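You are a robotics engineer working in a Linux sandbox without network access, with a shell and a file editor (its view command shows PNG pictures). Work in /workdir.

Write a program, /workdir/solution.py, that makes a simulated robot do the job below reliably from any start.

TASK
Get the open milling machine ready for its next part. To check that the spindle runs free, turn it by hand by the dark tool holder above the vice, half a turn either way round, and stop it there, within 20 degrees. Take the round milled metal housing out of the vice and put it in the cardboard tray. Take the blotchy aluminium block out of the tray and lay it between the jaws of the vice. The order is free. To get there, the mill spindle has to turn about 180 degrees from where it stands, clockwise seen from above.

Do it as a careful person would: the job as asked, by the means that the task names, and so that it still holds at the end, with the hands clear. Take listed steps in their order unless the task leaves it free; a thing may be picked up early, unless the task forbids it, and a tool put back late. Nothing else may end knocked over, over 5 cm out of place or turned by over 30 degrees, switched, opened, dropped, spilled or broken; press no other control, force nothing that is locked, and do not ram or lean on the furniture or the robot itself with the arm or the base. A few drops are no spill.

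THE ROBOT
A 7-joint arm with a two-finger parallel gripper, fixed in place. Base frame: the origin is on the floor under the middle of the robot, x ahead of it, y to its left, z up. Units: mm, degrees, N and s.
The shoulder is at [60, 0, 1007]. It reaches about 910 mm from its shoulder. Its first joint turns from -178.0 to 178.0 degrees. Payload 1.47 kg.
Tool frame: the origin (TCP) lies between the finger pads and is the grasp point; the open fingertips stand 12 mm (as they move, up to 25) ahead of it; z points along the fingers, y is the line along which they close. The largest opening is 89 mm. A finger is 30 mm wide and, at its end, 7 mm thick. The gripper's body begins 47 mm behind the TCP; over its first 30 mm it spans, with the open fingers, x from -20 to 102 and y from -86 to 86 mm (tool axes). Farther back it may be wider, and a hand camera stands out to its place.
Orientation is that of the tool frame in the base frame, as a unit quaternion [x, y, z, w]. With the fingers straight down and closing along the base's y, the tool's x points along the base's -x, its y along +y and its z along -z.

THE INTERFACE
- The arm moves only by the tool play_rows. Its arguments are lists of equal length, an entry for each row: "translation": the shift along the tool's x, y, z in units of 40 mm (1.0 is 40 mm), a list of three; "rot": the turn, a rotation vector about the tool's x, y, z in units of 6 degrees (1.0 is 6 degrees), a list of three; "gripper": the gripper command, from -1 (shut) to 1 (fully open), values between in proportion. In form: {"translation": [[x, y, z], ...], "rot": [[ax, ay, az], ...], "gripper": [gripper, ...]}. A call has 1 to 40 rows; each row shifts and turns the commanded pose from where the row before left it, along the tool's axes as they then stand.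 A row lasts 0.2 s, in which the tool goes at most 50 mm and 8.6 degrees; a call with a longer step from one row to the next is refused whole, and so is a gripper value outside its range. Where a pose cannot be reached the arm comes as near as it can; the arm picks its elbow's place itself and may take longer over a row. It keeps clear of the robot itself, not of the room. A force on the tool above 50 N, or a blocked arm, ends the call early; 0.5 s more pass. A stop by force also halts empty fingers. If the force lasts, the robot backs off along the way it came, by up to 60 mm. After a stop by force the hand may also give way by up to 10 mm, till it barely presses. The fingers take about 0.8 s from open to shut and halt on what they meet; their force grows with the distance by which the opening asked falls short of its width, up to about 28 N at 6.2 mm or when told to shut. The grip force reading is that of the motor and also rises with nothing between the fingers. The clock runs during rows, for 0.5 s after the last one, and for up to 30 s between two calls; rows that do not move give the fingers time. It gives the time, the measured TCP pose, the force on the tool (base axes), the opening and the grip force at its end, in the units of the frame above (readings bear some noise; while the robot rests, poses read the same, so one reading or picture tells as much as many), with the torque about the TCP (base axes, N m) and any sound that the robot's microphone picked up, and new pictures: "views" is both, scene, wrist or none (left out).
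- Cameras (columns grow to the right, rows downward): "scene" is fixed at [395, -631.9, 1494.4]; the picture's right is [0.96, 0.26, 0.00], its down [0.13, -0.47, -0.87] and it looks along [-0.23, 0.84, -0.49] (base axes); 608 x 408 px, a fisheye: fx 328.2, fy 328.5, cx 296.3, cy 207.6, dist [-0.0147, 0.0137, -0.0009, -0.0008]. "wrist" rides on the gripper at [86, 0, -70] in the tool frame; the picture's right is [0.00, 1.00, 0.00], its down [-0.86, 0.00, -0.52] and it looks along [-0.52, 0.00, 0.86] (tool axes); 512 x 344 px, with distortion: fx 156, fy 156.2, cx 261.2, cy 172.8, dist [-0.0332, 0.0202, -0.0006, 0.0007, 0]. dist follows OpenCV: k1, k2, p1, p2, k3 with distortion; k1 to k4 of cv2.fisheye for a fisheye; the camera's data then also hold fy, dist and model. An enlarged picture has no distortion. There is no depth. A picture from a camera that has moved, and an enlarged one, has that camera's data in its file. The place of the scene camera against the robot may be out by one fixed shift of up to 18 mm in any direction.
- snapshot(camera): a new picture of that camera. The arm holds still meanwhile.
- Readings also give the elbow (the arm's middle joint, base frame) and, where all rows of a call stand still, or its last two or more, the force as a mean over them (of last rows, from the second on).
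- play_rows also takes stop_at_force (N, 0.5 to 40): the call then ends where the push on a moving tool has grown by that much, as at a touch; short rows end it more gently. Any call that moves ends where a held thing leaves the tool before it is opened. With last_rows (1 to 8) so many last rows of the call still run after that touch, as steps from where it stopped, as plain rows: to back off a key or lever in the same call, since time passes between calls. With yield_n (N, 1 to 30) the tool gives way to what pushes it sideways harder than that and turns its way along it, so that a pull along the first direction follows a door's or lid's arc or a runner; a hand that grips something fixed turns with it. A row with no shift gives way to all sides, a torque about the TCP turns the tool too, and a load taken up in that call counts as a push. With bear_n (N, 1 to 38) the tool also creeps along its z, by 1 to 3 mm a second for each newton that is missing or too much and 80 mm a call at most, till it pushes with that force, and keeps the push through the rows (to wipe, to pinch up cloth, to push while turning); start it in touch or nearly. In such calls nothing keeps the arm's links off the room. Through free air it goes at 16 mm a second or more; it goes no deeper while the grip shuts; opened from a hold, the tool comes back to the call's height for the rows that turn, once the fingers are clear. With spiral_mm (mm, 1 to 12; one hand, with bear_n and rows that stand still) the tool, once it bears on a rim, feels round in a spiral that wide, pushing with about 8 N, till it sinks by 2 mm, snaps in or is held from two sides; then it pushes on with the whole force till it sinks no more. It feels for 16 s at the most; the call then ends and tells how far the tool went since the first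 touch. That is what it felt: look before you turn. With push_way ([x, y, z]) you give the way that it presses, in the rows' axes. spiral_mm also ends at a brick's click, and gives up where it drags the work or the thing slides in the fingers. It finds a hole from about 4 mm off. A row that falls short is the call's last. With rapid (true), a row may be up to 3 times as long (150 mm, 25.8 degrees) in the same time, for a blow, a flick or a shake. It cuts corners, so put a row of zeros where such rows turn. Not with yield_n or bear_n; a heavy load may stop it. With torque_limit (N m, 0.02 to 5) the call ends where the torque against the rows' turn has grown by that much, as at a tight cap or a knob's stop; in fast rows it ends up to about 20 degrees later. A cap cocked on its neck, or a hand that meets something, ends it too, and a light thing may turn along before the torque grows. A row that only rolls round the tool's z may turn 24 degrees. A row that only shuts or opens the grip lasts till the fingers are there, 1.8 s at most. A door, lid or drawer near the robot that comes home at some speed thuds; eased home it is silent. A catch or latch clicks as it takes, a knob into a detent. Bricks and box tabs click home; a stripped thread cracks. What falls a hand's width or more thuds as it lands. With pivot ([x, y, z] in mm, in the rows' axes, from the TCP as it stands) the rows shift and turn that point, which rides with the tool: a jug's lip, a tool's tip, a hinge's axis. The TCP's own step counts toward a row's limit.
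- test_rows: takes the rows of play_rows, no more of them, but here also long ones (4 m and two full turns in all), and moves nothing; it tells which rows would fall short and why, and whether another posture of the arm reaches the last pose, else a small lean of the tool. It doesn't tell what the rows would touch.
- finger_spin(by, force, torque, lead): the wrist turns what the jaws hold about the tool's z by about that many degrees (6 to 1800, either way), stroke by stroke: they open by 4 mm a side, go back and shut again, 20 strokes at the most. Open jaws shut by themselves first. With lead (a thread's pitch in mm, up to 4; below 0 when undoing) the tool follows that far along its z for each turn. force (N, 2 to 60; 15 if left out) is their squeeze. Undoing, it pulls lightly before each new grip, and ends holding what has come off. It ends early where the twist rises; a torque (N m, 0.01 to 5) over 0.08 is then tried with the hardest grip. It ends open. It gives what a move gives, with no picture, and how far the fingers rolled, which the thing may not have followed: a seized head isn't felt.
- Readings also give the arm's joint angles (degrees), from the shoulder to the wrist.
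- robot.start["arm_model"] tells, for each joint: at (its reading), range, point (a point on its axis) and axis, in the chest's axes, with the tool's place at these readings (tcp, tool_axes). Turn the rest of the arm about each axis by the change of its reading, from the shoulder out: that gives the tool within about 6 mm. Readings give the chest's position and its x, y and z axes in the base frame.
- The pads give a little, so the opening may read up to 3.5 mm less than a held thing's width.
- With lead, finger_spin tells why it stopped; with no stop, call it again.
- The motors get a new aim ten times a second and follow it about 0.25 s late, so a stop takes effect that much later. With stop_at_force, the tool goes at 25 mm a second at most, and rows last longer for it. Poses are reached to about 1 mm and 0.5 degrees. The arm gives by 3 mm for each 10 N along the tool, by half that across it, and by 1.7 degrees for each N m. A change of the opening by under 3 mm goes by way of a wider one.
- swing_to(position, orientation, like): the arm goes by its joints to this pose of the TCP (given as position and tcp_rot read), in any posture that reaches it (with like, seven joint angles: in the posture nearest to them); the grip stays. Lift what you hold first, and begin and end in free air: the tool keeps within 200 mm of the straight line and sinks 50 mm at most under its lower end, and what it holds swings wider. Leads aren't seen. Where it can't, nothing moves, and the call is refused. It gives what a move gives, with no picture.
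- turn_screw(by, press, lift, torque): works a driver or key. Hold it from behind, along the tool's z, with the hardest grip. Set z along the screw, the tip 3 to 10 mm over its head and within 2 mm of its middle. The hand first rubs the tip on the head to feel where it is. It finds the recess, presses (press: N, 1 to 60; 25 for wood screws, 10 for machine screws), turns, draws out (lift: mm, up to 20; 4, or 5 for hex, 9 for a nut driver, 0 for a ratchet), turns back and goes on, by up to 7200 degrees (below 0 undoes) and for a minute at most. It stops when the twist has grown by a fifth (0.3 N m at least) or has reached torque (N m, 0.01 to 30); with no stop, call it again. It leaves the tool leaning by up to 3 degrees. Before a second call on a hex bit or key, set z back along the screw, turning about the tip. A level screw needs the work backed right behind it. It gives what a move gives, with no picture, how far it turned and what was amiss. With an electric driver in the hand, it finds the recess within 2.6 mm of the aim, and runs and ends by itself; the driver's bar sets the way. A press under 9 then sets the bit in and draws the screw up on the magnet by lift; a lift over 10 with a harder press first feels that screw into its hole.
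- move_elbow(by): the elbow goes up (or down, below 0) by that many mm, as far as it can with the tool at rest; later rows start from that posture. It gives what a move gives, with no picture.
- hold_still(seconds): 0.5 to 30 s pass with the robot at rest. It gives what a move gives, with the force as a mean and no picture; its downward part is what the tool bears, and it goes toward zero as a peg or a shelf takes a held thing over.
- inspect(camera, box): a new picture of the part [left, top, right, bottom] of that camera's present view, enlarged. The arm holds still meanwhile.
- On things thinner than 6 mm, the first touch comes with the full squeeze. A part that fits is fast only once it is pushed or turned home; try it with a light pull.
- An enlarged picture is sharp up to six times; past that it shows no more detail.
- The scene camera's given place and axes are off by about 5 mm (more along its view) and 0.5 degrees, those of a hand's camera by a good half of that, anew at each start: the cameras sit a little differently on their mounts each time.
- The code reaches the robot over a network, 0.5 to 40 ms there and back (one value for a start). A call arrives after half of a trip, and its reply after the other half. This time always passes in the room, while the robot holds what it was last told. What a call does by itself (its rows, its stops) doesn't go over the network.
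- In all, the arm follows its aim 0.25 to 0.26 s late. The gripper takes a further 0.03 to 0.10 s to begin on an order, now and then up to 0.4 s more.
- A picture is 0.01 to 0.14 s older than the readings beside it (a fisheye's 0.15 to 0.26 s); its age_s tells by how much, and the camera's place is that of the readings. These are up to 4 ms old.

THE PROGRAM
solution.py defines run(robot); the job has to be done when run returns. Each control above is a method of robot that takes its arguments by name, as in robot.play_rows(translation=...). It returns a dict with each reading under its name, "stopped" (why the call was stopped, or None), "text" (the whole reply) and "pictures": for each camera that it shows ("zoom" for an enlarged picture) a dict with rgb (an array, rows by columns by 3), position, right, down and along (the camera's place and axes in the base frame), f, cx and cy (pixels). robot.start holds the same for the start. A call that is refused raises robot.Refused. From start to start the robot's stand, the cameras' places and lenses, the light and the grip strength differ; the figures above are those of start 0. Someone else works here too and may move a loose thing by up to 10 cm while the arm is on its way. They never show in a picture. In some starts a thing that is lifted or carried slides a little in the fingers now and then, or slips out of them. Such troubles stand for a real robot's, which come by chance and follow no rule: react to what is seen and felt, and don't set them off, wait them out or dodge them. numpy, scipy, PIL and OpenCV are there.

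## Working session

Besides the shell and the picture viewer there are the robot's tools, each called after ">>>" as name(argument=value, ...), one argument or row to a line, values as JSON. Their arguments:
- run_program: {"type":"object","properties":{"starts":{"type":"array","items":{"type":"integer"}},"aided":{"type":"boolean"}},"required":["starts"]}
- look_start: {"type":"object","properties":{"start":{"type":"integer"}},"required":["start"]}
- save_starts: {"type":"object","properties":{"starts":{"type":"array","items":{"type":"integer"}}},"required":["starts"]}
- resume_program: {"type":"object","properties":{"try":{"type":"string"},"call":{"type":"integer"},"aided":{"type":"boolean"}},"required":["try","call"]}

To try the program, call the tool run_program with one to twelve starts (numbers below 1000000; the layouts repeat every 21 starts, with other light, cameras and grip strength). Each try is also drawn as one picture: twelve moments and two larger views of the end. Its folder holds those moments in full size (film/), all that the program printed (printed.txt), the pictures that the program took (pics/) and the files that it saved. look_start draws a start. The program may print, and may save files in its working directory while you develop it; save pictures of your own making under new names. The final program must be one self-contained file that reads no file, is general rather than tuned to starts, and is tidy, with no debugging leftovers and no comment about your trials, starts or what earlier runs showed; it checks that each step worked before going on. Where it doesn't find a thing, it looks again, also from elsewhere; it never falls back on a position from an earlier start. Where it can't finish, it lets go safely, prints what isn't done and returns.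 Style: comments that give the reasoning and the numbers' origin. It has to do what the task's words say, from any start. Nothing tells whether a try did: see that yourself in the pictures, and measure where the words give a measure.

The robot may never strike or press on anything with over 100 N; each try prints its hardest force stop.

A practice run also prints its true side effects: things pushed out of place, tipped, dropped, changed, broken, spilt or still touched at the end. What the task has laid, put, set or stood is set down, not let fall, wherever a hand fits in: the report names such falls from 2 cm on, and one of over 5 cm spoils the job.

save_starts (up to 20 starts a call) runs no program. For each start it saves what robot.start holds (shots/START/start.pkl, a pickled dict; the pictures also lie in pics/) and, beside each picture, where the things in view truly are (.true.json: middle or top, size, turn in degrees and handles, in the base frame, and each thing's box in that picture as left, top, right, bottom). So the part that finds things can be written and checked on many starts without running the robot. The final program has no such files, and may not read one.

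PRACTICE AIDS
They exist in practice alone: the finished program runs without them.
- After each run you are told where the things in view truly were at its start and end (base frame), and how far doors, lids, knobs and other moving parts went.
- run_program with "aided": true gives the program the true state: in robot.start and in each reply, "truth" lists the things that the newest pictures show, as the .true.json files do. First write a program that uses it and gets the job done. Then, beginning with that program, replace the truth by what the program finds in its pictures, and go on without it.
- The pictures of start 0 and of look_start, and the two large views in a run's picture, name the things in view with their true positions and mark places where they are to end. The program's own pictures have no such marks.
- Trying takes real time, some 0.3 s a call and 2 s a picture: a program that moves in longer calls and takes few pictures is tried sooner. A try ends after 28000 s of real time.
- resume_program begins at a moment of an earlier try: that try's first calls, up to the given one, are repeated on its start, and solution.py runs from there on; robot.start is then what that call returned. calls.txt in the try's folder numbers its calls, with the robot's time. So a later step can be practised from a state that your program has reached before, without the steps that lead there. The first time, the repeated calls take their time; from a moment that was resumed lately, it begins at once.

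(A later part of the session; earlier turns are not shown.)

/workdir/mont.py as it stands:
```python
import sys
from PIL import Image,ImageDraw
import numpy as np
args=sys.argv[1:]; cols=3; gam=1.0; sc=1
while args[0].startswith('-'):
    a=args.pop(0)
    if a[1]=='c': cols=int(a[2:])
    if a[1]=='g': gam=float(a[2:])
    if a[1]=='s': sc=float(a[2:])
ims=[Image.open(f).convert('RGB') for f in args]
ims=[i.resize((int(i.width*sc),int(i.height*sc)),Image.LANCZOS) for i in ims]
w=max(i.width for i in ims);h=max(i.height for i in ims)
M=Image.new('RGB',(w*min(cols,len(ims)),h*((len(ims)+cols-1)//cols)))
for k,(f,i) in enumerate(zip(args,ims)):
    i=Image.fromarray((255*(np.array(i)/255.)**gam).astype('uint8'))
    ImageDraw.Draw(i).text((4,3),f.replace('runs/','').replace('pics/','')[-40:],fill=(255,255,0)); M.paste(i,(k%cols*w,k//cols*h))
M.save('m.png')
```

```bash
cd /workdir && cat src/f_job.py
```

```text
# ---------------------------------------------------------------- the job

TRAVEL_HEIGHT = 85.0        # of the TCP over the vice's bed: a part clears the bench's things, the hand the cutter
NEAREST = 250.0             # with the TCP nearer to the shoulder, the arm folds against the robot's body
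HALF_TURN = 180.0
# The fingers work the holder between these directions, counted from straight into the machine:
# farther left they meet the coolant nozzle, farther right the wrist runs out of travel.
STROKE_FROM, STROKE_TO = 6.0, -24.0
HOLDER_OPENING = 49.0       # clears the 40 mm nut and still passes the nozzle
# Places (in the vice's frame), directions and leans from which the vice's screws are sighted.
VICE_VIEWS = (((-60, -40, 70), 45, 30), ((-70, 30, 70), -35, 25), ((-70, 0, 70), 0, 22))


def attempt(step, times):
    """Run a step until it goes through.  A part that has slipped must first be found again."""
    for left in reversed(range(times)):
        try:
            return step()
        except Trouble as trouble:
            if not left or isinstance(trouble, Slipped):
                raise
            print(f"Trying again: {trouble}")


@dataclass
class Grasp:
    pose: Frame
    width: float
    opening: float


class Job:
    def __init__(self, robot):
        self.arm = Arm(robot)
        self.vice = self.nut = self.tray = self.tray_glimpse = None
        self.spot = None        # a free place in the tray
        self.lookouts = []      # poses, each with its view of the surroundings before anything was carried
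        self.changes = []       # what has changed in these views since
        self.parts = {}         # where each part was last seen lying
        self.taken_at = None    # the tool's pose when it took the part that it holds
        self.in_hand = None     # that part's frame in the tool's axes
        self.set_down = False   # whether that part came down by hand, as against falling
        self.blocked = []       # grasps on the way to which the hand touched something
        self.turned = 0.0       # clockwise

    # ---- finding the vice and the tray

    def vantages(self):
        """Stay, then roll the camera round the hand, then do the same from a lower place."""
        arm = self.arm
        for lower in (False, True):
            roll = arm.reading["joint angles"][6]
            if lower:
                arm.swing(arm.bearing(arm.pose.origin), TUCKED, roll)
            yield
            step = -np.copysign(70.0, roll)
            while abs(arm.reading["joint angles"][6] + step) < 165:
                arm.move(Frame(arm.pose.origin, arm.pose.axes @ turn(UP * step)))
                yield

    def survey(self):
        """Get a first sight of the vice and the tray, without leaving the free room near the robot."""
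        self.vice = None
        for _ in self.vantages():
            view = self.arm.snapshot()
            patches = cardboard_patches(view, np.mean(WORK_HEIGHTS))
            if patches:
                self.tray_glimpse = patches[0].mean(0)
            for near in [] if self.vice else blue_patches(view)[:3]:
                self.vice = recognise_vice(self.arm.zoom(near, 160), near)
                if self.vice:
                    break
            if self.vice and self.tray_glimpse is not None:
                return
        if not self.vice:
            raise Trouble("the vice was not found")

    def measure_vice(self):
        """Sight the vice from five sides, which also tells how the camera sits on the hand."""
        arm, sightings = self.arm, []

        def sight():
            view = arm.zoom(self.vice.at(-20, 0, JAW_HEIGHT), 80)
            found = track_vice(view, self.vice)
            if found:
                self.vice = found
                sightings.append((view.picture, view.project(screws_of(found))))
            return found

        arm.swing(arm.bearing(arm.pose.origin), TUCKED, arm.reading["joint angles"][6])
        self.get_ready()
        if not sight():
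            raise Trouble("the vice was not confirmed from nearer by")
        # A slanting view tells the camera's offset along its own axis from the vice's height.  It
        # straightens the wrist, which flips unless the hand keeps to the arm's own plane.
        bearing = arm.bearing(arm.pose.origin)
        arm.move(Frame(self.vice.origin - 40 * heading(bearing) + 50 * UP, pointing(bearing, 60)))
        sight()
        self.get_ready()
        for place, azimuth, lean in VICE_VIEWS:
            arm.move(Frame(self.vice.at(place), pointing(self.vice.azimuth + azimuth, lean)))
            sight()
        self.get_ready()
        vice, mount_error, misfit = calibrate(sightings, self.vice)
        print('vice', np.round(vice.origin, 1), round(vice.azimuth, 1), len(sightings), round(misfit, 2))  # DEV
        if len(sightings) < 4 or misfit > 1.0:
            raise Trouble("the sightings of the vice do not agree")
        self.vice, arm.mount_error = vice, mount_error

    def find_bearings(self):
        self.survey()
        self.measure_vice()

    def get_ready(self):
        self.arm.swing(self.arm.bearing(self.vice.origin), READY)

    def look_at_tray(self):
        """Measure the tray from above, where the whole of it shows, and choose a free place in it."""
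        arm = self.arm
        for aside in (0, 0, 0, 20, -20, 0):
            azimuth = self.tray.frame.azimuth if self.tray else arm.bearing(self.tray_glimpse)
            above = Frame.level(self.tray_glimpse, azimuth).at(-90, aside, 0)
            self.travel(Frame(above, pointing(azimuth, LEAN)).at_height(self.travel_height + 60))
            view = arm.snapshot()
            tray = find_tray(view, self.vice.origin[2])
            if tray:
                self.tray, self.tray_glimpse = tray, tray.frame.origin
                # Only from over its middle line do both long walls show up to the rim.
                along, across, _ = tray.frame.local(above)
                if abs(along + 90) < 60 and abs(across) < 30 and abs(wrap(tray.frame.azimuth - azimuth)) < 12:
                    print('tray', np.round(self.vice.local(tray.frame.origin)), round(tray.length))  # DEV
                    spot = free_spot(view, tray)
                    self.spot = self.spot if spot is None else spot
                    return
            elif patches := cardboard_patches(view, self.vice.origin[2]):
                self.tray_glimpse = patches[0].mean(0)
        raise Trouble("the tray could not be measured")

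    # ---- the spindle

    def sight_spindle(self, near, half):
        return sight_cutter(self.arm.zoom(near - UP * 20, half), near)

    def holder_pose(self, azimuth, standoff):
        """The fingers point 20 degrees upward at the nut, so that the camera stays clear of the spindle's nose."""
        return Frame(self.nut - pointing(azimuth, 110)[:, 2] * standoff, pointing(azimuth, 110))

    def rising_poses(self, point):
        """The way up to a point over the vice, in the arm's own plane so that the wrist does not flip."""
        bearing = self.arm.bearing(point)
        return [Frame(point - heading(bearing) * back - UP * down, pointing(bearing, lean))
                for back, down, lean in ((110, 110, 65), (80, 40, 95))]

    def find_holder(self):
        """Look for the cutter over the vice, then fix its axis from both ends of the stroke."""
        for height in (325, 265, 205):
            near = self.vice.at(0, 0, height)
            self.arm.move(*self.rising_poses(near))
            sightings = [self.sight_spindle(near, 70)]
            if sightings[0]:
                break
        else:
            raise Trouble("the cutter was not found")
        self.nut = nut_centre(sightings, near)
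        self.arm.move(self.holder_pose(self.arm.bearing(near), 50))
        for direction in (STROKE_TO, STROKE_FROM):
            self.arm.move(self.holder_pose(self.vice.azimuth + direction, 50))
            sightings.append(self.sight_spindle(self.nut, 45))
            if not sightings[-1]:
                raise Trouble("the cutter was lost from view")
            self.nut = nut_centre(sightings, near)
        print('nut', np.round(self.vice.local(self.nut)))  # DEV

    def swing_round_nut(self, angle):
        """Turn the hand about the spindle's axis; gives how far it really went."""
        start, count = self.arm.pose, int(abs(angle) / 3.9) + 1
        self.arm.move(*(start.swung(self.nut, angle * (i + 1) / count) for i in range(count)))
        return wrap(azimuth_of(self.arm.pose.axes[:, 1]) - azimuth_of(start.axes[:, 1]))

    def work_holder(self):
        """Turn the nut stroke by stroke.  The hand's own turn is the measure, the flutes are the check."""
        arm, start = self.arm, self.holder_pose(self.vice.azimuth + STROKE_FROM, 14)
        if arm.move(start, touch=10):
            raise Trouble("the fingers touched something beside the tool holder")
        before, seen = self.sight_spindle(self.nut, 35), self.turned
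        for _ in range(12):
            if HALF_TURN - self.turned < 4:
                print('turned', round(self.turned), round(seen))  # DEV
                return
            if abs(arm.grip(0) - 2 * NUT_RADIUS) > 4:
                raise Trouble("the fingers did not close on the tool holder")
            stroke = -self.swing_round_nut(-min(STROKE_FROM - STROKE_TO, HALF_TURN - self.turned))
            self.turned += stroke
            arm.grip(HOLDER_OPENING)
            self.swing_round_nut(stroke)
            after = self.sight_spindle(self.nut, 35)
            seen += wrap(before.turn - after.turn, 360 / FLUTES) if before and after else stroke
            before = after
            if self.turned - seen > 22:     # the flutes are good to 15 degrees: the fingers have slid
                self.turned = seen
        raise Trouble("the spindle does not follow the hand")

    def turn_spindle(self):
        arm = self.arm
        arm.grip(HOLDER_OPENING)
        self.nut = None
        try:
            self.find_holder()
            self.work_holder()
        finally:
            arm.grip(HOLDER_OPENING)
            if self.nut is not None:
                arm.move(self.holder_pose(azimuth_of(arm.pose.axes[:, 2]), 50),
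                         self.holder_pose(arm.bearing(self.nut), 50), *self.rising_poses(self.nut)[::-1])
            self.get_ready()

    # ---- getting about

    @property
    def travel_height(self):
        return self.vice.origin[2] + TRAVEL_HEIGHT

    def route(self, start, end):
        """Frames on the way from one to another, about 12 degrees round the shoulder apart."""
        arm = self.arm
        sweep = wrap(arm.bearing(end.origin) - arm.bearing(start.origin))
        rotation, way = turn_between(start.axes, end.axes), []
        for t in np.linspace(0, 1, int(abs(sweep) / 12) + 2):
            # The chord runs too near the shoulder and the arc about it too near the machine's door.
            chord = (1 - t) * start.origin + t * end.origin
            curve = ((1 - t) * start.swung(arm.shoulder, t * sweep).origin
                     + t * end.swung(arm.shoulder, (t - 1) * sweep).origin)
            way.append(Frame(0.4 * chord + 0.6 * curve, start.axes @ turn(t * rotation)))
        return way

    def drawn_in(self, pose):
        """The nearest pose within the lane from vice to tray: no farther out or round, and facing outward."""
        arm, far_end = self.arm, self.vice.origin if self.tray_glimpse is None else self.tray_glimpse
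        lane = [frame.origin for frame in self.route(self.vice, Frame(far_end, self.vice.axes))]
        bearing = arm.bearing(pose.origin)
        angles, radii = np.transpose(sorted((wrap(arm.bearing(p) - bearing), arm.distance(p)) for p in lane))
        bearing += np.clip(0, angles[0], angles[-1])
        place = arm.shoulder + heading(bearing) * min(arm.distance(pose.origin), np.interp(0, angles, radii))
        azimuth = bearing + np.clip(wrap(pose.azimuth - bearing), -28, 28)
        return Frame(place, pointing(azimuth, LEAN)).at_height(self.travel_height)

    def travel(self, goal):
        """Go to a pose by way of the travel height."""
        arm = self.arm
        start, end = arm.pose.at_height(self.travel_height), goal.at_height(self.travel_height)
        if np.linalg.norm(start.origin - end.origin) > 60:
            way = [*self.route(self.drawn_in(start), self.drawn_in(end)), end]
            if arm.carrying and self.over_vice(goal.origin):    # nothing stands high there: come in low
                way = [pose for pose in way if not self.over_vice(pose.origin)]
            arm.move(start, *way, goal)
        else:
            arm.move(arm.pose.at_height(max(arm.pose.origin[2], goal.origin[2])), goal)

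    def lookout(self, bearing):
        """A pose well clear of everything, from which the camera looks down on a wide stretch."""
        return self.arm.pose_at([bearing, *READY, 0.0])

    def obstacles(self, place, but):
        """What the hand at a place must keep off, as a frame and two opposite corners for each box."""
        gap, side = JAW_GAP / 2, JAW_WIDTH / 2
        boxes = [(self.vice, (-gap - FIXED_JAW_DEPTH, -side, 0), (-gap, side, JAW_HEIGHT)),
                 (self.vice, (gap, -side, 0), (gap + MOVING_JAW_DEPTH, side, JAW_HEIGHT)),
                 (self.vice, (-75, -side, -70), (150, side, 0)),        # its body and screw
                 (self.vice, (-40, -78, -70), (55, 78, -45)),           # its clamps
                 (self.vice, (-75, -600, -130), (150, 300, -80))]       # the table, less 15 mm left to the touch
        if self.nut is not None:
            spindle = Frame(self.nut, self.vice.axes)
            boxes += [(spindle, (-8, -8, -58), (8, 8, 0)), (spindle, (-30, -30, -15), (30, 30, 150))]
        if self.tray:
            x, y, z = self.tray.length / 2, TRAY_WIDTH / 2, TRAY_DEPTH
            walls = [((-x, y, -z), (x, y + 40, z)), ((-x, -y - 40, -z), (x, -y, z)),
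                     ((x, -y, -z), (x + 40, y, z)), ((-x - 40, -y, -z), (-x, y, z))]
            # Thin walls could slip between the points on the hand: they are made thick on the far side.
            whole = [((-x - 12, -y - 5, -z), (x + 12, y + 5, z))]
            boxes += [(self.tray.frame, *box) for box in (walls if self.tray.holds(place) else whole)]
        for part in (HOUSING, BLOCK):
            if part is not but and part.name in self.parts:
                boxes.append((self.parts[part.name], part.underside.min(0), part.edges[:, :3].max(0)))
        return boxes

    def clearance(self, pose, shape, but=None):
        """The least distance from points on the hand to an obstacle."""
        points = pose.at(shape)
        gaps = [np.maximum(0, np.maximum(low - frame.local(points), frame.local(points) - high))
                for frame, low, high in self.obstacles(pose.origin, but)]
        return np.linalg.norm(gaps, axis=-1).min()

    # ---- finding a part

    def look_down_on(self, point):
        """Bring the camera over a point, or as near to that as the room and the arm's reach allow."""
< truncated lines 299-337 >
            for guess in outline_guesses(view, part, top, 100, heights):
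                pixel = view.project(guess.origin)
                fresh = all(np.linalg.norm(pixel - other) > 10 for other in tested)
                if best[1] < SURE_FIT and len(tested) < 8 and fresh and self.may_be_ours(part, guess):
                    tested.append(pixel)
                    spread = 0.08 * (view.position - guess.origin)[2]      # a guess's size is good to 8 %
                    best = max(best, self.examine(part, guess.origin, 12, spread), key=lambda found: found[1])
        return best[0] if best[1] > part.least_fit else None

    def confirm(self, part, first):
        """Look again from 70 mm away.  That rules out chance, and the lines of sight cross at the true height."""
        arm, eye, place = self.arm, self.arm.eye, self.arm.pose.origin
        arm.move(arm.pose.moved(heading(arm.bearing(place)) * (-70 if arm.distance(place) > NEAREST + 70 else 70)))
        second = self.look_again(part, first)
        if not second:
            return None
        ways = np.column_stack([first.origin - eye, arm.eye - second.origin])
        shares = np.linalg.lstsq(ways, arm.eye - eye, rcond=None)[0]
        print('  confirm', round(find_part.score, 2), 'miss', round(np.linalg.norm(eye + ways @ shares - arm.eye), 1), 'dz', round((shares[0] - 1) * ways[2, 0], 1))  # DEV
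        if np.linalg.norm(eye + ways @ shares - arm.eye) > 3 or np.abs(shares - 1).max() > 0.15:
            return None
        return Frame(eye + ways[:, 0] * shares[0], first.axes)

    def view_from(self, pose):
        """A picture that can be taken again just so, with the fingers too in the same place."""
        self.arm.opening = FULL_OPENING
        self.travel(pose)
        self.arm.move(pose)         # takes out the error of the long way
        return self.arm.snapshot()

    def note_surroundings(self):
        """Take pictures from the vice round to the tray, against which a lost part will show."""
        if self.tray_glimpse is None:
            raise Trouble("the tray was not found")
        arm = self.arm
        # Only the first keeps back, for the spindle; from over the route itself nothing on it is hidden.
        poses = [self.lookout(arm.bearing(self.vice.origin))]
        for bearing in np.linspace(arm.bearing(self.vice.origin), arm.bearing(self.tray_glimpse), 4)[1:]:
            farthest = Frame.level(arm.shoulder + heading(bearing) * 520, bearing)
            poses.append(self.drawn_in(farthest).at_height(poses[0].origin[2]))
        self.lookouts = [(pose, self.view_from(pose)) for pose in poses]

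    def hiding_places(self, point):
        """Where a part last seen at a point may lie: places, each with a range of heights for its support."""
        bed, floor = self.vice.origin[2], self.tray.frame.origin[2]
        if self.tray.holds(point):
            self.look_at_tray()
            yield self.tray.frame.at(self.tray.frame.local(point)[0], 0, 0), (floor - 12, floor + 30)
        elif self.over_vice(point):
            yield self.vice.origin, (bed - 12, bed + 30)
        self.changes = []
        for pose, before in self.lookouts:
            view = self.view_from(pose)
            self.changes.append((view, change_between(before, view)))
        # A lost part may roll far, and come to rest anywhere from the door's sill to the jaws' tops.
        plans = [Plan(Frame.level([*point[:2], bed + height], 0), 450, 5.0) for height in range(-120, 41, 20)]
        scores = np.array([novelty(self.changes, plan.points) for plan in plans])
        print('changes', [(*np.round(self.vice.local(plans[scores[:, r, c].argmax()].place(c, r))).astype(int).tolist(), round(float(v), 2)) for c, r, v in peaks(scores.max(0), LEAST_NOVELTY, 15, 7)])  # DEV
        for column, row, _ in peaks(scores.max(0), LEAST_NOVELTY, 15, 7):
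            yield plans[scores[:, row, column].argmax()].place(column, row) - UP * 12, (bed - 145, bed + 25)
        # A part that is back where it began shows no change.
        for along in (0, -0.3, 0.3):
            yield self.tray.frame.at(along * self.tray.length, 0, 0), (floor - 12, floor + 30)
        yield self.vice.origin, (bed - 12, bed + 30)

    def search(self, part, point):
        """Find a part at or about a point, looking from several places."""
        self.parts.pop(part.name, None)
        for place, heights in self.hiding_places(point):
            if self.look_down_on(place):
                found = self.scan(part, place + UP * part.height, np.add(heights, part.height))
                found = found and self.confirm(part, found)
                if found:
                    self.parts[part.name] = found
                    print('found', part.name, np.round(self.vice.local(found.origin)), round(wrap(found.azimuth - self.vice.azimuth)), 'tilt', round(np.degrees(np.arccos(found.axes[2, 2]))), round(find_part.score, 2), 't', self.arm.reading['time'])  # DEV
                    return found
        raise Trouble(f"the {part.name} was not found")

    # ---- taking a part

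    def leans_at(self, point):
        """The hand's leans, the best first.  More lean reaches farther and keeps under the spindle's head."""
        if self.vice.local(point)[0] > -200:
            return LEAN, 45
        # Among things that have not been measured, an upright hand is the least in the way.
        return (LEAN, 10, 45) if self.tray.holds(point) else (10, LEAN, 45)

    def grasps(self, part, frame):
        """Ways of taking a part, each with a cost; the best has the fingertips 3 mm over its support."""
        bearing, support = self.arm.bearing(frame.origin), frame.at(part.underside)[:, 2].min()
        for azimuth in frame.azimuth + np.arange(0, 360, part.grip_step):
            if abs(wrap(azimuth - bearing)) > 115:
                continue
            approach = Frame.level(frame.origin, azimuth).at_height(support)
            along, across, _ = approach.local(frame.at(part.edges[:, :3])).T
            across = across[np.abs(along) < 22]                 # what comes between the fingers
            width, middle = np.ptp(across), (across.min() + across.max()) / 2
            askew = abs(np.degrees(np.arcsin(frame.axes[:, 2] @ approach.axes[:, 1])))
            cost = abs(wrap(azimuth - bearing)) + 5 * abs(width - part.grip_width) + 8 * max(askew - 5, 0)
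            for rank, lean in enumerate(self.leans_at(frame.origin)):
                axes = pointing(azimuth, lean)
                failures = sum(np.linalg.norm(pose.origin - frame.origin) < 40
                               and np.linalg.norm(turn_between(pose.axes, axes)) < 19 for pose in self.blocked)
                # The fingers' lowest corners go beside the part's middle: there they hold it deepest,
                # and it has no lever to swing on.
                for lift, ahead, margin in product((0, 3, 7), (0, 6, -6, 12), (9.0, 4.5)):
                    place = approach.at(ahead, middle, 3 + lift) - axes @ [-15, 0, finger_reach(width)]
                    yield (cost + 40 * rank + 200 * failures + 10 * lift + 6 * abs(ahead) + 8 * (9 - margin),
                           Grasp(Frame(place, axes), width, min(width + 2 * margin, FULL_OPENING)))

    def plan_grasp(self, part, frame):
        """The cheapest grasp for which the hand has room, open and shut; sets the fingers for it."""
        for _, grasp in sorted(self.grasps(part, frame), key=lambda item: item[0]):
            shape = np.vstack([hand_shape(grasp.opening), hand_shape(grasp.width)])
            if self.arm.reaches(grasp.pose) and self.clearance(grasp.pose, shape, but=part) > 1.5:
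                self.arm.opening = grasp.opening
                return grasp
        raise Trouble(f"the fingers have no room round the {part.name}")

    def pick(self, part, frame):
        arm, grasp = self.arm, self.plan_grasp(part, frame)
        self.blocked.append(grasp.pose)             # until it has proved good
        if arm.move(grasp.pose.at_height(self.travel_height), grasp.pose.moved(UP * 40), touch=8):
            raise Trouble(f"the hand touched something on its way to the {part.name}")
        # A last look from close by: it is sharper, and shows if the part has been moved meanwhile.
        self.blocked.pop()
        seen = self.look_again(part, frame)
        if not seen:
            raise Trouble(f"the {part.name} is no longer where it was seen")
        way = seen.origin - arm.eye
        frame = Frame(arm.eye + way * (frame.origin - arm.eye)[2] / way[2], seen.axes)
        grasp = self.plan_grasp(part, frame)
        self.blocked.append(grasp.pose)
        # The deepest grip is the safest: feel for the support.
        if not arm.move(grasp.pose.moved(UP * 30), grasp.pose.moved(UP * 2), touch=8):
            arm.move(grasp.pose.moved(-UP * 14), speed=8.0, touch=3)
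        print('  stop', np.round(self.vice.local(arm.pose.origin)), round(wrap(arm.pose.azimuth - self.vice.azimuth)), round(np.degrees(np.arccos(-arm.pose.axes[2, 2]))), 'dz', round(arm.pose.origin[2] - grasp.pose.origin[2], 1))  # DEV
        if arm.pose.origin[2] > grasp.pose.origin[2] + 10:
            raise Trouble(f"the hand touched something on its way to the {part.name}")
        # Rise by 1.5 mm, and by as much as the fingertips come down in closing.
        closing = (finger_reach(grasp.width) - finger_reach(grasp.opening)) * grasp.pose.axes[2, 2]
        arm.move(arm.pose.moved(UP * (1.5 - closing)))
        if not part.grip_width - 15 < arm.grip(0) < grasp.width + 4:
            raise Trouble(f"the fingers did not close on the {part.name}")
        print('grasp', np.round(self.vice.local(arm.pose.origin)), round(wrap(arm.pose.azimuth - self.vice.azimuth)), arm.width, round(find_part.score, 2), 'dz', round(arm.pose.origin[2] - grasp.pose.origin[2], 1))  # DEV
        self.blocked.pop()
        self.taken_at, self.in_hand, arm.carrying = arm.pose, grasp.pose.relative(frame), True
        del self.parts[part.name]
        arm.move(arm.pose.moved(UP * 25), speed=70.0)

    # ---- setting a part down

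    def resting_pose(self, part, place, azimuth):
        """The tool's pose at which the part rests on a place, as level as the hand can lean."""
        upward = pointing(azimuth, LEAN) @ self.in_hand.axes[:, 2]
        axes = pointing(azimuth, LEAN + np.clip(np.degrees(np.arcsin(upward @ heading(azimuth))), -5, 15))
        underside = self.in_hand.at(part.underside) @ axes.T
        middle = axes @ self.in_hand.at(0, 0, -part.height)
        return Frame(place - [*middle[:2], underside[:, 2].min()], axes)

    def lower(self, pose, clear):
        """Bring the part to a clear height over a pose, then gently down; gives how much higher it stopped."""
        arm = self.arm
        self.travel(pose.moved(UP * clear))
        if not arm.move(pose.moved(UP * 12), touch=4):
            self.set_down = True            # from here, it is in its place even if it slips
            if not arm.move(pose.moved(-UP * 20), speed=12.0, touch=4):
                raise Trouble("nothing was felt under the part")
        print('touch', round(arm.pose.origin[2] - pose.origin[2], 1))  # DEV
        return arm.pose.origin[2] - pose.origin[2]

    def release(self):
        self.arm.grip(min(self.arm.width + 16, FULL_OPENING))
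        self.arm.move(self.arm.pose.moved(UP * 30), speed=100.0)

    def lower_into_tray(self, part):
        # The way down is felt from over the rim, in case the tray has been moved.  The floor's
        # height is seen to within 8 mm; a touch much higher is on the rim or on the block.
        for _ in range(3):
            if self.lower(self.resting_pose(part, self.spot, self.tray.frame.azimuth), TRAY_DEPTH + 18) < 17:
                return
            self.look_at_tray()
        raise Trouble(f"the {part.name} met something above the tray's floor")

    def lower_into_vice(self, part):
        skew = wrap(azimuth_of(pointing(0, LEAN) @ self.in_hand.axes[:, 0]), 90)
        self.lower(self.resting_pose(part, self.vice.origin, self.vice.azimuth - skew), JAW_HEIGHT + 22)

    def lies_in_tray(self, part, frame):
        return (self.tray is not None and self.tray.holds(frame.origin)
                and self.tray.frame.local(frame.origin)[2] < part.height + 14)

    def lies_in_vice(self, part, frame):
        along, across, _ = self.vice.local(frame.at(part.edges[:, :3])).T
        return (np.abs(along).max() < JAW_GAP / 2 + 2 and np.abs(across).max() < JAW_WIDTH / 2 + 2
                and abs(self.vice.local(frame.origin)[2] - part.height) < 0.5 * JAW_HEIGHT)

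    def let_go(self):
        """Empty the hand and lift it clear; a part is set down where it was taken up."""
        arm = self.arm
        if arm.carrying:
            with suppress(Slipped):
                self.lower(self.taken_at, self.travel_height - self.taken_at.origin[2])
        if arm.pose.origin[2] < self.travel_height - 5:
            if arm.opening == 0:
                self.release()
            arm.move(arm.pose.at_height(self.travel_height), speed=100.0)
        arm.grip(FULL_OPENING)

    def transfer(self, part, point, lower_into, in_place):
        """Find a part, move it, and look that it lies right; after a mishap, start from where it then is."""
        arm, self.set_down = self.arm, False
        for tries_left in reversed(range(12)):
            frame = self.search(part, point)
            # A part that fell into its place is taken up and set down properly, while tries are left.
            if in_place(part, frame) and (self.set_down or tries_left < 6):
                return
            point, self.set_down = frame.origin, False
            try:
                self.pick(part, frame)
                lower_into(part)
                self.release()
                point, self.set_down = arm.pose.origin, True
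            except Trouble as trouble:
                print(f"Trying again: {trouble}")
                if isinstance(trouble, Slipped):
                    point = arm.pose.origin
                    print('at', np.round(self.vice.local(point)))  # DEV
            self.let_go()
            if not self.set_down:
                self.withdraw()
        raise Trouble(f"the {part.name} could not be moved")

    def unload(self):
        self.note_surroundings()
        attempt(self.look_at_tray, 2)
        if self.spot is None:
            raise Trouble("there is no free place in the tray")
        self.transfer(HOUSING, self.vice.at(0, 0, HOUSING.height), self.lower_into_tray, self.lies_in_tray)

    def load(self):
        self.transfer(BLOCK, self.tray.frame.origin, self.lower_into_vice, self.lies_in_vice)

    def withdraw(self):
        """Get clear of everything with an empty, open hand, and bring back an elbow that has wandered."""
        self.let_go()
        self.travel(self.lookout(self.arm.bearing(self.vice.origin)))
        self.get_ready()
```

```bash
cd /workdir && sed -n 296,340p src/f_job.py; cat dev2.py; cat pic.py; ls runs | tail -30
```

```text
    def look_down_on(self, point):
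        """Bring the camera over a point, or as near to that as the room and the arm's reach allow."""
        arm, bearing = self.arm, self.arm.bearing(point)
        for back in CAMERA_AHEAD + np.arange(0, 200, 20):
            place = arm.shoulder + heading(bearing) * max(arm.distance(point) - back, NEAREST)
            pose = Frame(place, pointing(bearing, LEAN)).at_height(self.travel_height)
            if arm.reaches(pose) and self.clearance(pose, hand_shape(FULL_OPENING)) > 15:
                self.travel(self.drawn_in(pose))
                if arm.move(pose, touch=8):         # beyond the route, the way is felt
                    arm.move(arm.pose.moved(-40 * heading(bearing)))
                return True
        return False

    def examine(self, part, top, half, spread):
        """The best frame and its fit for a part whose top is near a point (half a width, a spread in height)."""
        view = self.arm.zoom(top, half + 43)
        found, fit = find_part(view, part, top, half, (top[2] - spread, top[2] + spread))
        print('  examine', self.arm.reading['time'], np.round(self.vice.local(top)), half, round(fit, 2))  # DEV
        return (found, fit) if found and self.may_be_ours(part, found) else (None, 0.0)

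    def look_again(self, part, frame):
        """A part just seen, or None.  It may fit less well now, for chance seldom strikes twice in one place."""
        found, fit = self.examine(part, frame.origin, 15, 22)
        return found if fit > part.least_fit - 0.1 else None

    def over_vice(self, point):
        return np.linalg.norm((point - self.vice.origin)[:2]) < 150 and point[2] > self.vice.origin[2]

    def may_be_ours(self, part, frame):
        """More blocks are stacked by the tray, and the console shows a housing: these were there before."""
        if self.tray.holds(frame.origin) or self.over_vice(frame.origin):
            return True
        # Bright metal on a bright bench may show by one of its sides alone.
        sides_of_part = frame.at(part.underside + UP * part.height / 2)
        return bool(self.changes) and novelty(self.changes, sides_of_part[None]).max() > LEAST_NOVELTY

    def scan(self, part, top, heights):
        """A part at or about a point, or None.  Unless it is plainly there, a wide view gives guesses to test."""
        best, tested = self.examine(part, top, 35, 12), []
        if best[1] < SURE_FIT:
            view = self.arm.zoom(top, 135)
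            for guess in outline_guesses(view, part, top, 100, heights):
                pixel = view.project(guess.origin)
                fresh = all(np.linalg.norm(pixel - other) > 10 for other in tested)


# ---- dev harness: lets go of the part on purpose somewhere on the route, to practise the recovery
import pickle, random
def run(robot):
    job = Job(robot); arm = job.arm
    random.seed(int(abs(robot.start["position"][0]) * 1000 + robot.start["pictures"]["wrist"]["rgb"].sum()) + SEED)
    attempt(job.find_bearings, 3)
    job.nut = job.vice.at(0, 0, 325)
    drops = {"left": DROPS}
    plain = job.travel
    def travel(goal):
        if not (arm.carrying and drops["left"]):
            return plain(goal)
        start, end = arm.pose.at_height(job.travel_height), goal.at_height(job.travel_height)
        if np.linalg.norm(start.origin - end.origin) <= 60:
            return plain(goal)
        else:
            drops["left"] -= 1
            way = [start, *job.route(job.drawn_in(start), job.drawn_in(end)), end, goal]
        rows, last, us = [], arm.pose, []
        for g in way:
            shift, rotation = last.local(g.origin), turn_between(last.axes, g.axes)
            count = max(1, int(np.ceil(max(np.linalg.norm(shift) / SPEED, np.linalg.norm(rotation) / TURN_SPEED) / ROW_TIME)))
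            rows += [(shift @ turn(rotation * i / count) / count, rotation / count) for i in range(count)]
            us += [job.vice.local(last.origin + (g.origin - last.origin) * i / count)[0] for i in range(count)]
            last = g
        ok = [i for i in range(1, min(len(rows) - 1, 38)) if not AVOID[0] < us[i + 1] < AVOID[1]]
        k = random.choice(ok or [1])
        rows = rows[:k + 2]
        grip = [-1.0] * k + [2 * (arm.width + 12) / FULL_OPENING - 1] * (len(rows) - k)
        arm.reading = robot.play_rows(translation=[(s / ROW_SHIFT).tolist() for s, _ in rows], rot=[(r / ROW_TURN).tolist() for _, r in rows], gripper=grip)
        arm.carrying = False
        arm.grip(FULL_OPENING)
        raise Slipped("DROP")
    job.travel = travel
    def pick(part, frame, plain_pick=job.pick):
        return plain_pick(part, frame)
    try:
        if WHAT == "housing":
            job.note_surroundings(); job.look_at_tray()
            job.transfer(HOUSING, job.vice.at(0, 0, 17), job.lower_into_tray, job.lies_in_tray)
            drops["left"] = DROPS
            job.load()
        else:
            drops["left"] = 0
            job.unload()
            drops["left"] = DROPS
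            job.load()
    except Trouble as t:
        print("FAILED", t, arm.reading["time"])
    pickle.dump(dict(vice=(job.vice.origin, job.vice.axes), err=arm.mount_error), open("state.pkl", "wb"))
# pic.py run:time[:k] ... -> montage of the k-th picture taken at or after that time
import sys,glob,subprocess
out=[];opts=[a for a in sys.argv[1:] if a[0]=='-']
for a in sys.argv[1:]:
    if a[0]=='-': continue
    run,t,*k=a.split(':'); k=int(k[0]) if k else 0
    calls=[l.split() for l in open(f'runs/{run}/calls.txt')]
    ts=[float(c[1]) for c in calls if c[3] in('inspect','snapshot')]
    fs=sorted(f for f in glob.glob(f'runs/{run}/pics/*.png') if '/000_' not in f)
    i=[j for j,x in enumerate(ts) if x>=float(t)-0.05][k]; out.append(fs[i])
subprocess.run(['python','mont.py',*opts,*out]); print(out)
030_start120
030_start121
030_start122
030_start123
030_start125
030_start126
030_start145
031_start100
031_start115
031_start122
031_start124
032_start115
033_start122
034_start0
034_start1
034_start19
034_start2
034_start3
034_start4
034_start5
034_start6
035_start2
036_start0
036_start1
036_start19
036_start2
036_start3
036_start4
036_start40
036_start5
```

>>> run_program(
  starts=[0,1,2,3,19,40],
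)

```text
start 0: the program ran to its end; ended at 213 s after 188 calls; force stops 0; side effects: part on the floor; picture: runs/037_start0/film.png
truly, at the start (base frame, mm): mill spindle middle [431.0, 361.0, 1273.0], turned to 0.0 degrees (shut 0.0, open 360.0); milled metal housing middle [426.0, 355.0, 944.0], turned -135.0 degrees; cardboard tray middle [218.0, -491.0, 886.0], turned -136.0 degrees; tarnished aluminium block middle [197.0, -469.0, 873.0], turned -135.0 degrees; machine vice top [431.0, 361.0, 930.0], turned -135.0 degrees; screen console middle [292.0, -166.0, 902.0], turned -135.0 degrees; console run button middle [276.0, -290.0, 940.0], slid to -0.0 (shut 0.0, open 2.0)
truly, at the end (base frame, mm): mill spindle middle [431.0, 361.0, 1273.0], turned to 0.0 degrees (shut 0.0, open 360.0); cardboard tray middle [218.0, -491.0, 886.0], turned -136.0 degrees; tarnished aluminium block middle [197.0, -469.0, 873.0], turned -135.0 degrees; machine vice top [431.0, 361.0, 930.0], turned -135.0 degrees; vice jaw middle [470.0, 399.0, 935.0], slid to 0.0 (shut 0.0, open 19.0)
truly, parts that move: mill spindle turns from 0 (shut) to 360 (open) degrees: 0 at the start, 0 to 0 on the way, 0 at the end; console run button slides from 0 (shut) to 2 (open) mm: -0 at the start, -0 to -0 on the way, -0 at the end; vice jaw slides from 0 (shut) to 19 (open) mm: 0 at the start, 0 to 0 on the way, 0 at the end
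Trying again: DROP
FAILED the housing was not found 210.1

start 1: the program ran to its end; ended at 145 s after 92 calls; force stops 0; side effects: part was dropped, not set down; milled metal housing was let fall 11 cm into its place; picture: runs/037_start1/film.png
truly, at the start (base frame, mm): mill spindle middle [502.0, 290.0, 1273.0], turned to 0.0 degrees (shut 0.0, open 360.0); milled metal housing middle [497.0, 285.0, 944.0], turned -135.0 degrees; cardboard tray middle [289.0, -561.0, 886.0], turned -136.0 degrees; tarnished aluminium block middle [268.0, -540.0, 873.0], turned -135.0 degrees; machine vice top [502.0, 290.0, 930.0], turned -135.0 degrees; spindle head middle [595.0, 383.0, 1506.0], slid to 0.0 (shut 0.0, open 250.0)
truly, at the end (base frame, mm): mill spindle middle [502.0, 290.0, 1273.0], turned to 0.0 degrees (shut 0.0, open 360.0); milled metal housing middle [476.0, -411.0, 881.0], turned -28.0 degrees; cardboard tray middle [289.0, -561.0, 886.0], turned -136.0 degrees; tarnished aluminium block middle [268.0, -540.0, 873.0], turned -135.0 degrees; machine vice top [502.0, 290.0, 930.0], turned -135.0 degrees; vice jaw middle [541.0, 329.0, 935.0], slid to 0.0 (shut 0.0, open 19.0); screen console middle [362.0, -237.0, 902.0], turned -135.0 degrees; console run button middle [347.0, -360.0, 940.0], slid to -0.0 (shut 0.0, open 2.0)
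truly, parts that move: mill spindle turns from 0 (shut) to 360 (open) degrees: 0 at the start, 0 to 0 on the way, 0 at the end; spindle head slides from 0 (shut) to 250 (open) mm: 0 at the start, 0 to 0 on the way, 0 at the end; vice jaw slides from 0 (shut) to 19 (open) mm: 0 at the start, 0 to 0 on the way, 0 at the end; console run button slides from 0 (shut) to 2 (open) mm: -0 at the start, -0 to -0 on the way, -0 at the end
Trying again: DROP
Trying again: DROP
FAILED a move was stopped: stopped in row 21: the arm was blocked; the commanded pose is now the measured one 144.8

start 2: the program ran to its end; ended at 267 s after 182 calls; force stops 0; side effects: part was dropped, not set down; milled metal housing was let fall 11 cm into its place; picture: runs/037_start2/film.png
truly, at the start (base frame, mm): mill spindle middle [467.0, 325.0, 1273.0], turned to 0.0 degrees (shut 0.0, open 360.0); milled metal housing middle [462.0, 320.0, 944.0], turned -135.0 degrees; cardboard tray middle [253.0, -526.0, 886.0], turned -136.0 degrees; tarnished aluminium block middle [233.0, -505.0, 873.0], turned -135.0 degrees; machine vice top [467.0, 325.0, 930.0], turned -135.0 degrees; screen console middle [327.0, -201.0, 902.0], turned -135.0 degrees; console run button middle [311.0, -325.0, 940.0], slid to -0.0 (shut 0.0, open 2.0); braided console lead middle [178.0, -187.0, 845.0]
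truly, at the end (base frame, mm): mill spindle middle [467.0, 325.0, 1273.0], turned to 0.0 degrees (shut 0.0, open 360.0); milled metal housing middle [277.0, -450.0, 884.0], turned 135.0 degrees; cardboard tray middle [254.0, -526.0, 886.0], turned -136.0 degrees; tarnished aluminium block middle [231.0, -505.0, 873.0], turned -136.0 degrees; machine vice top [467.0, 325.0, 930.0], turned -135.0 degrees; vice jaw middle [505.0, 364.0, 935.0], slid to 0.0 (shut 0.0, open 19.0)
truly, parts that move: mill spindle turns from 0 (shut) to 360 (open) degrees: 0 at the start, 0 to 0 on the way, 0 at the end; console run button slides from 0 (shut) to 2 (open) mm: -0 at the start, -0 to -0 on the way, -0 at the end; vice jaw slides from 0 (shut) to 19 (open) mm: 0 at the start, 0 to 0 on the way, 0 at the end; vice valve turns from 0 (shut) to 90 (open) degrees: 0 at the start, 0 to 0 on the way, 0 at the end; cycle start button slides from 0 (shut) to 4 (open) mm: -0 at the start, -0 to -0 on the way, -0 at the end
Trying again: DROP
FAILED the housing was not found 262.7

start 3: the program ran to its end; ended at 293 s after 178 calls; force stops 0; side effects: none; picture: runs/037_start3/film.png
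truly, at the start (base frame, mm): mill spindle middle [431.0, 361.0, 1273.0], turned to 0.0 degrees (shut 0.0, open 360.0); milled metal housing middle [426.0, 356.0, 944.0], turned -135.0 degrees; cardboard tray middle [218.0, -491.0, 886.0], turned -136.0 degrees; tarnished aluminium block middle [197.0, -469.0, 873.0], turned -135.0 degrees; machine vice top [431.0, 361.0, 930.0], turned -135.0 degrees
truly, at the end (base frame, mm): milled metal housing middle [316.0, -586.0, 871.0], turned -55.0 degrees; cardboard tray middle [218.0, -491.0, 886.0], turned -136.0 degrees; tarnished aluminium block middle [430.0, 358.0, 940.0], turned -46.0 degrees; machine vice top [431.0, 361.0, 930.0], turned -135.0 degrees; vice jaw middle [470.0, 399.0, 935.0], slid to -0.0 (shut 0.0, open 19.0); vice valve middle [-57.0, 438.0, 1070.0], turned to 0.0 degrees (shut 0.0, open 90.0)
truly, parts that move: mill spindle turns from 0 (shut) to 360 (open) degrees: 0 at the start, 0 to 0 on the way, 0 at the end; console run button slides from 0 (shut) to 2 (open) mm: -0 at the start, -0 to -0 on the way, -0 at the end; vice jaw slides from 0 (shut) to 19 (open) mm: 0 at the start, 0 to 0 on the way, -0 at the end; cycle start button slides from 0 (shut) to 4 (open) mm: -0 at the start, -0 to -0 on the way, -0 at the end; vice valve turns from 0 (shut) to 90 (open) degrees: 0 at the start, 0 to 0 on the way, 0 at the end
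Trying again: DROP
Trying again: the housing is no longer where it was seen
Trying again: DROP
Trying again: DROP

start 19: the program ran to its end; ended at 313 s after 259 calls; force stops 0; side effects: spare was dropped, not set down; tarnished aluminium block was let fall 12 cm into its place; picture: runs/037_start19/film.png
truly, at the start (base frame, mm): milled metal housing middle [250.0, 603.0, 944.0], turned -90.0 degrees; cardboard tray middle [701.0, -143.0, 886.0], turned -91.0 degrees; tarnished aluminium block middle [671.0, -142.0, 873.0], turned -90.0 degrees; machine vice top [250.0, 610.0, 930.0], turned -90.0 degrees; braided console lead middle [408.0, 44.0, 845.0]; console run button middle [600.0, 40.0, 940.0], slid to -0.0 (shut 0.0, open 2.0); screen console middle [524.0, 139.0, 902.0], turned -90.0 degrees
truly, at the end (base frame, mm): milled metal housing middle [786.0, -135.0, 871.0], turned 102.0 degrees; cardboard tray middle [701.0, -143.0, 886.0], turned -91.0 degrees; tarnished aluminium block middle [359.0, 495.0, 824.0], turned 50.0 degrees; machine vice top [250.0, 610.0, 930.0], turned -90.0 degrees; vice jaw middle [250.0, 665.0, 935.0], slid to 0.0 (shut 0.0, open 19.0)
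truly, parts that move: console run button slides from 0 (shut) to 2 (open) mm: -0 at the start, -0 to -0 on the way, -0 at the end; mill spindle turns from 0 (shut) to 360 (open) degrees: 0 at the start, 0 to 0 on the way, 0 at the end; vice jaw slides from 0 (shut) to 19 (open) mm: 0 at the start, 0 to 0 on the way, 0 at the end; coolant reservoir lid turns from 0 (shut) to 92 (open) degrees: -0 at the start, -0 to -0 on the way, -0 at the end; vice valve turns from 0 (shut) to 90 (open) degrees: 0 at the start, 0 to 0 on the way, 0 at the end
Trying again: DROP
Trying again: DROP
Trying again: DROP
FAILED the block was not found 313.2

start 40: the program ran to its end; ended at 314 s after 266 calls; force stops 0; side effects: spare was dropped, not set down; tarnished aluminium block was let fall 5 cm into its place; picture: runs/037_start40/film.png
truly, at the start (base frame, mm): mill spindle middle [250.0, 610.0, 1273.0], turned to 0.0 degrees (shut 0.0, open 360.0); milled metal housing middle [250.0, 603.0, 944.0], turned -90.0 degrees; cardboard tray middle [701.0, -143.0, 886.0], turned -91.0 degrees; tarnished aluminium block middle [671.0, -143.0, 873.0], turned -90.0 degrees; machine vice top [250.0, 610.0, 930.0], turned -90.0 degrees
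truly, at the end (base frame, mm): mill spindle middle [250.0, 610.0, 1273.0], turned to 0.0 degrees (shut 0.0, open 360.0); milled metal housing middle [784.0, -137.0, 871.0], turned 139.0 degrees; cardboard tray middle [701.0, -143.0, 886.0], turned -91.0 degrees; tarnished aluminium block middle [262.0, 616.0, 958.0], turned -12.0 degrees; machine vice top [250.0, 610.0, 930.0], turned -90.0 degrees; vice jaw middle [250.0, 665.0, 935.0], slid to 0.0 (shut 0.0, open 19.0)
truly, parts that move: mill spindle turns from 0 (shut) to 360 (open) degrees: 0 at the start, 0 to 0 on the way, 0 at the end; console run button slides from 0 (shut) to 2 (open) mm: -0 at the start, -0 to -0 on the way, -0 at the end; vice valve turns from 0 (shut) to 90 (open) degrees: 0 at the start, 0 to 0 on the way, 0 at the end; cycle start button slides from 0 (shut) to 4 (open) mm: -0 at the start, -0 to -0 on the way, -0 at the end; vice jaw slides from 0 (shut) to 19 (open) mm: 0 at the start, 0 to 0 on the way, 0 at the end; program dial turns from 0 (shut) to 90 (open) degrees: 0 at the start, 0 to 0 on the way, 0 at the end; work light switch turns from 0 (shut) to 90 (open) degrees: 0 at the start, 0 to 0 on the way, 0 at the end; coolant reservoir lid turns from 0 (shut) to 92 (open) degrees: -0 at the start, -0 to -0 on the way, -0 at the end
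Trying again: DROP
Trying again: DROP
Trying again: DROP
FAILED the block was not found 311.8
```

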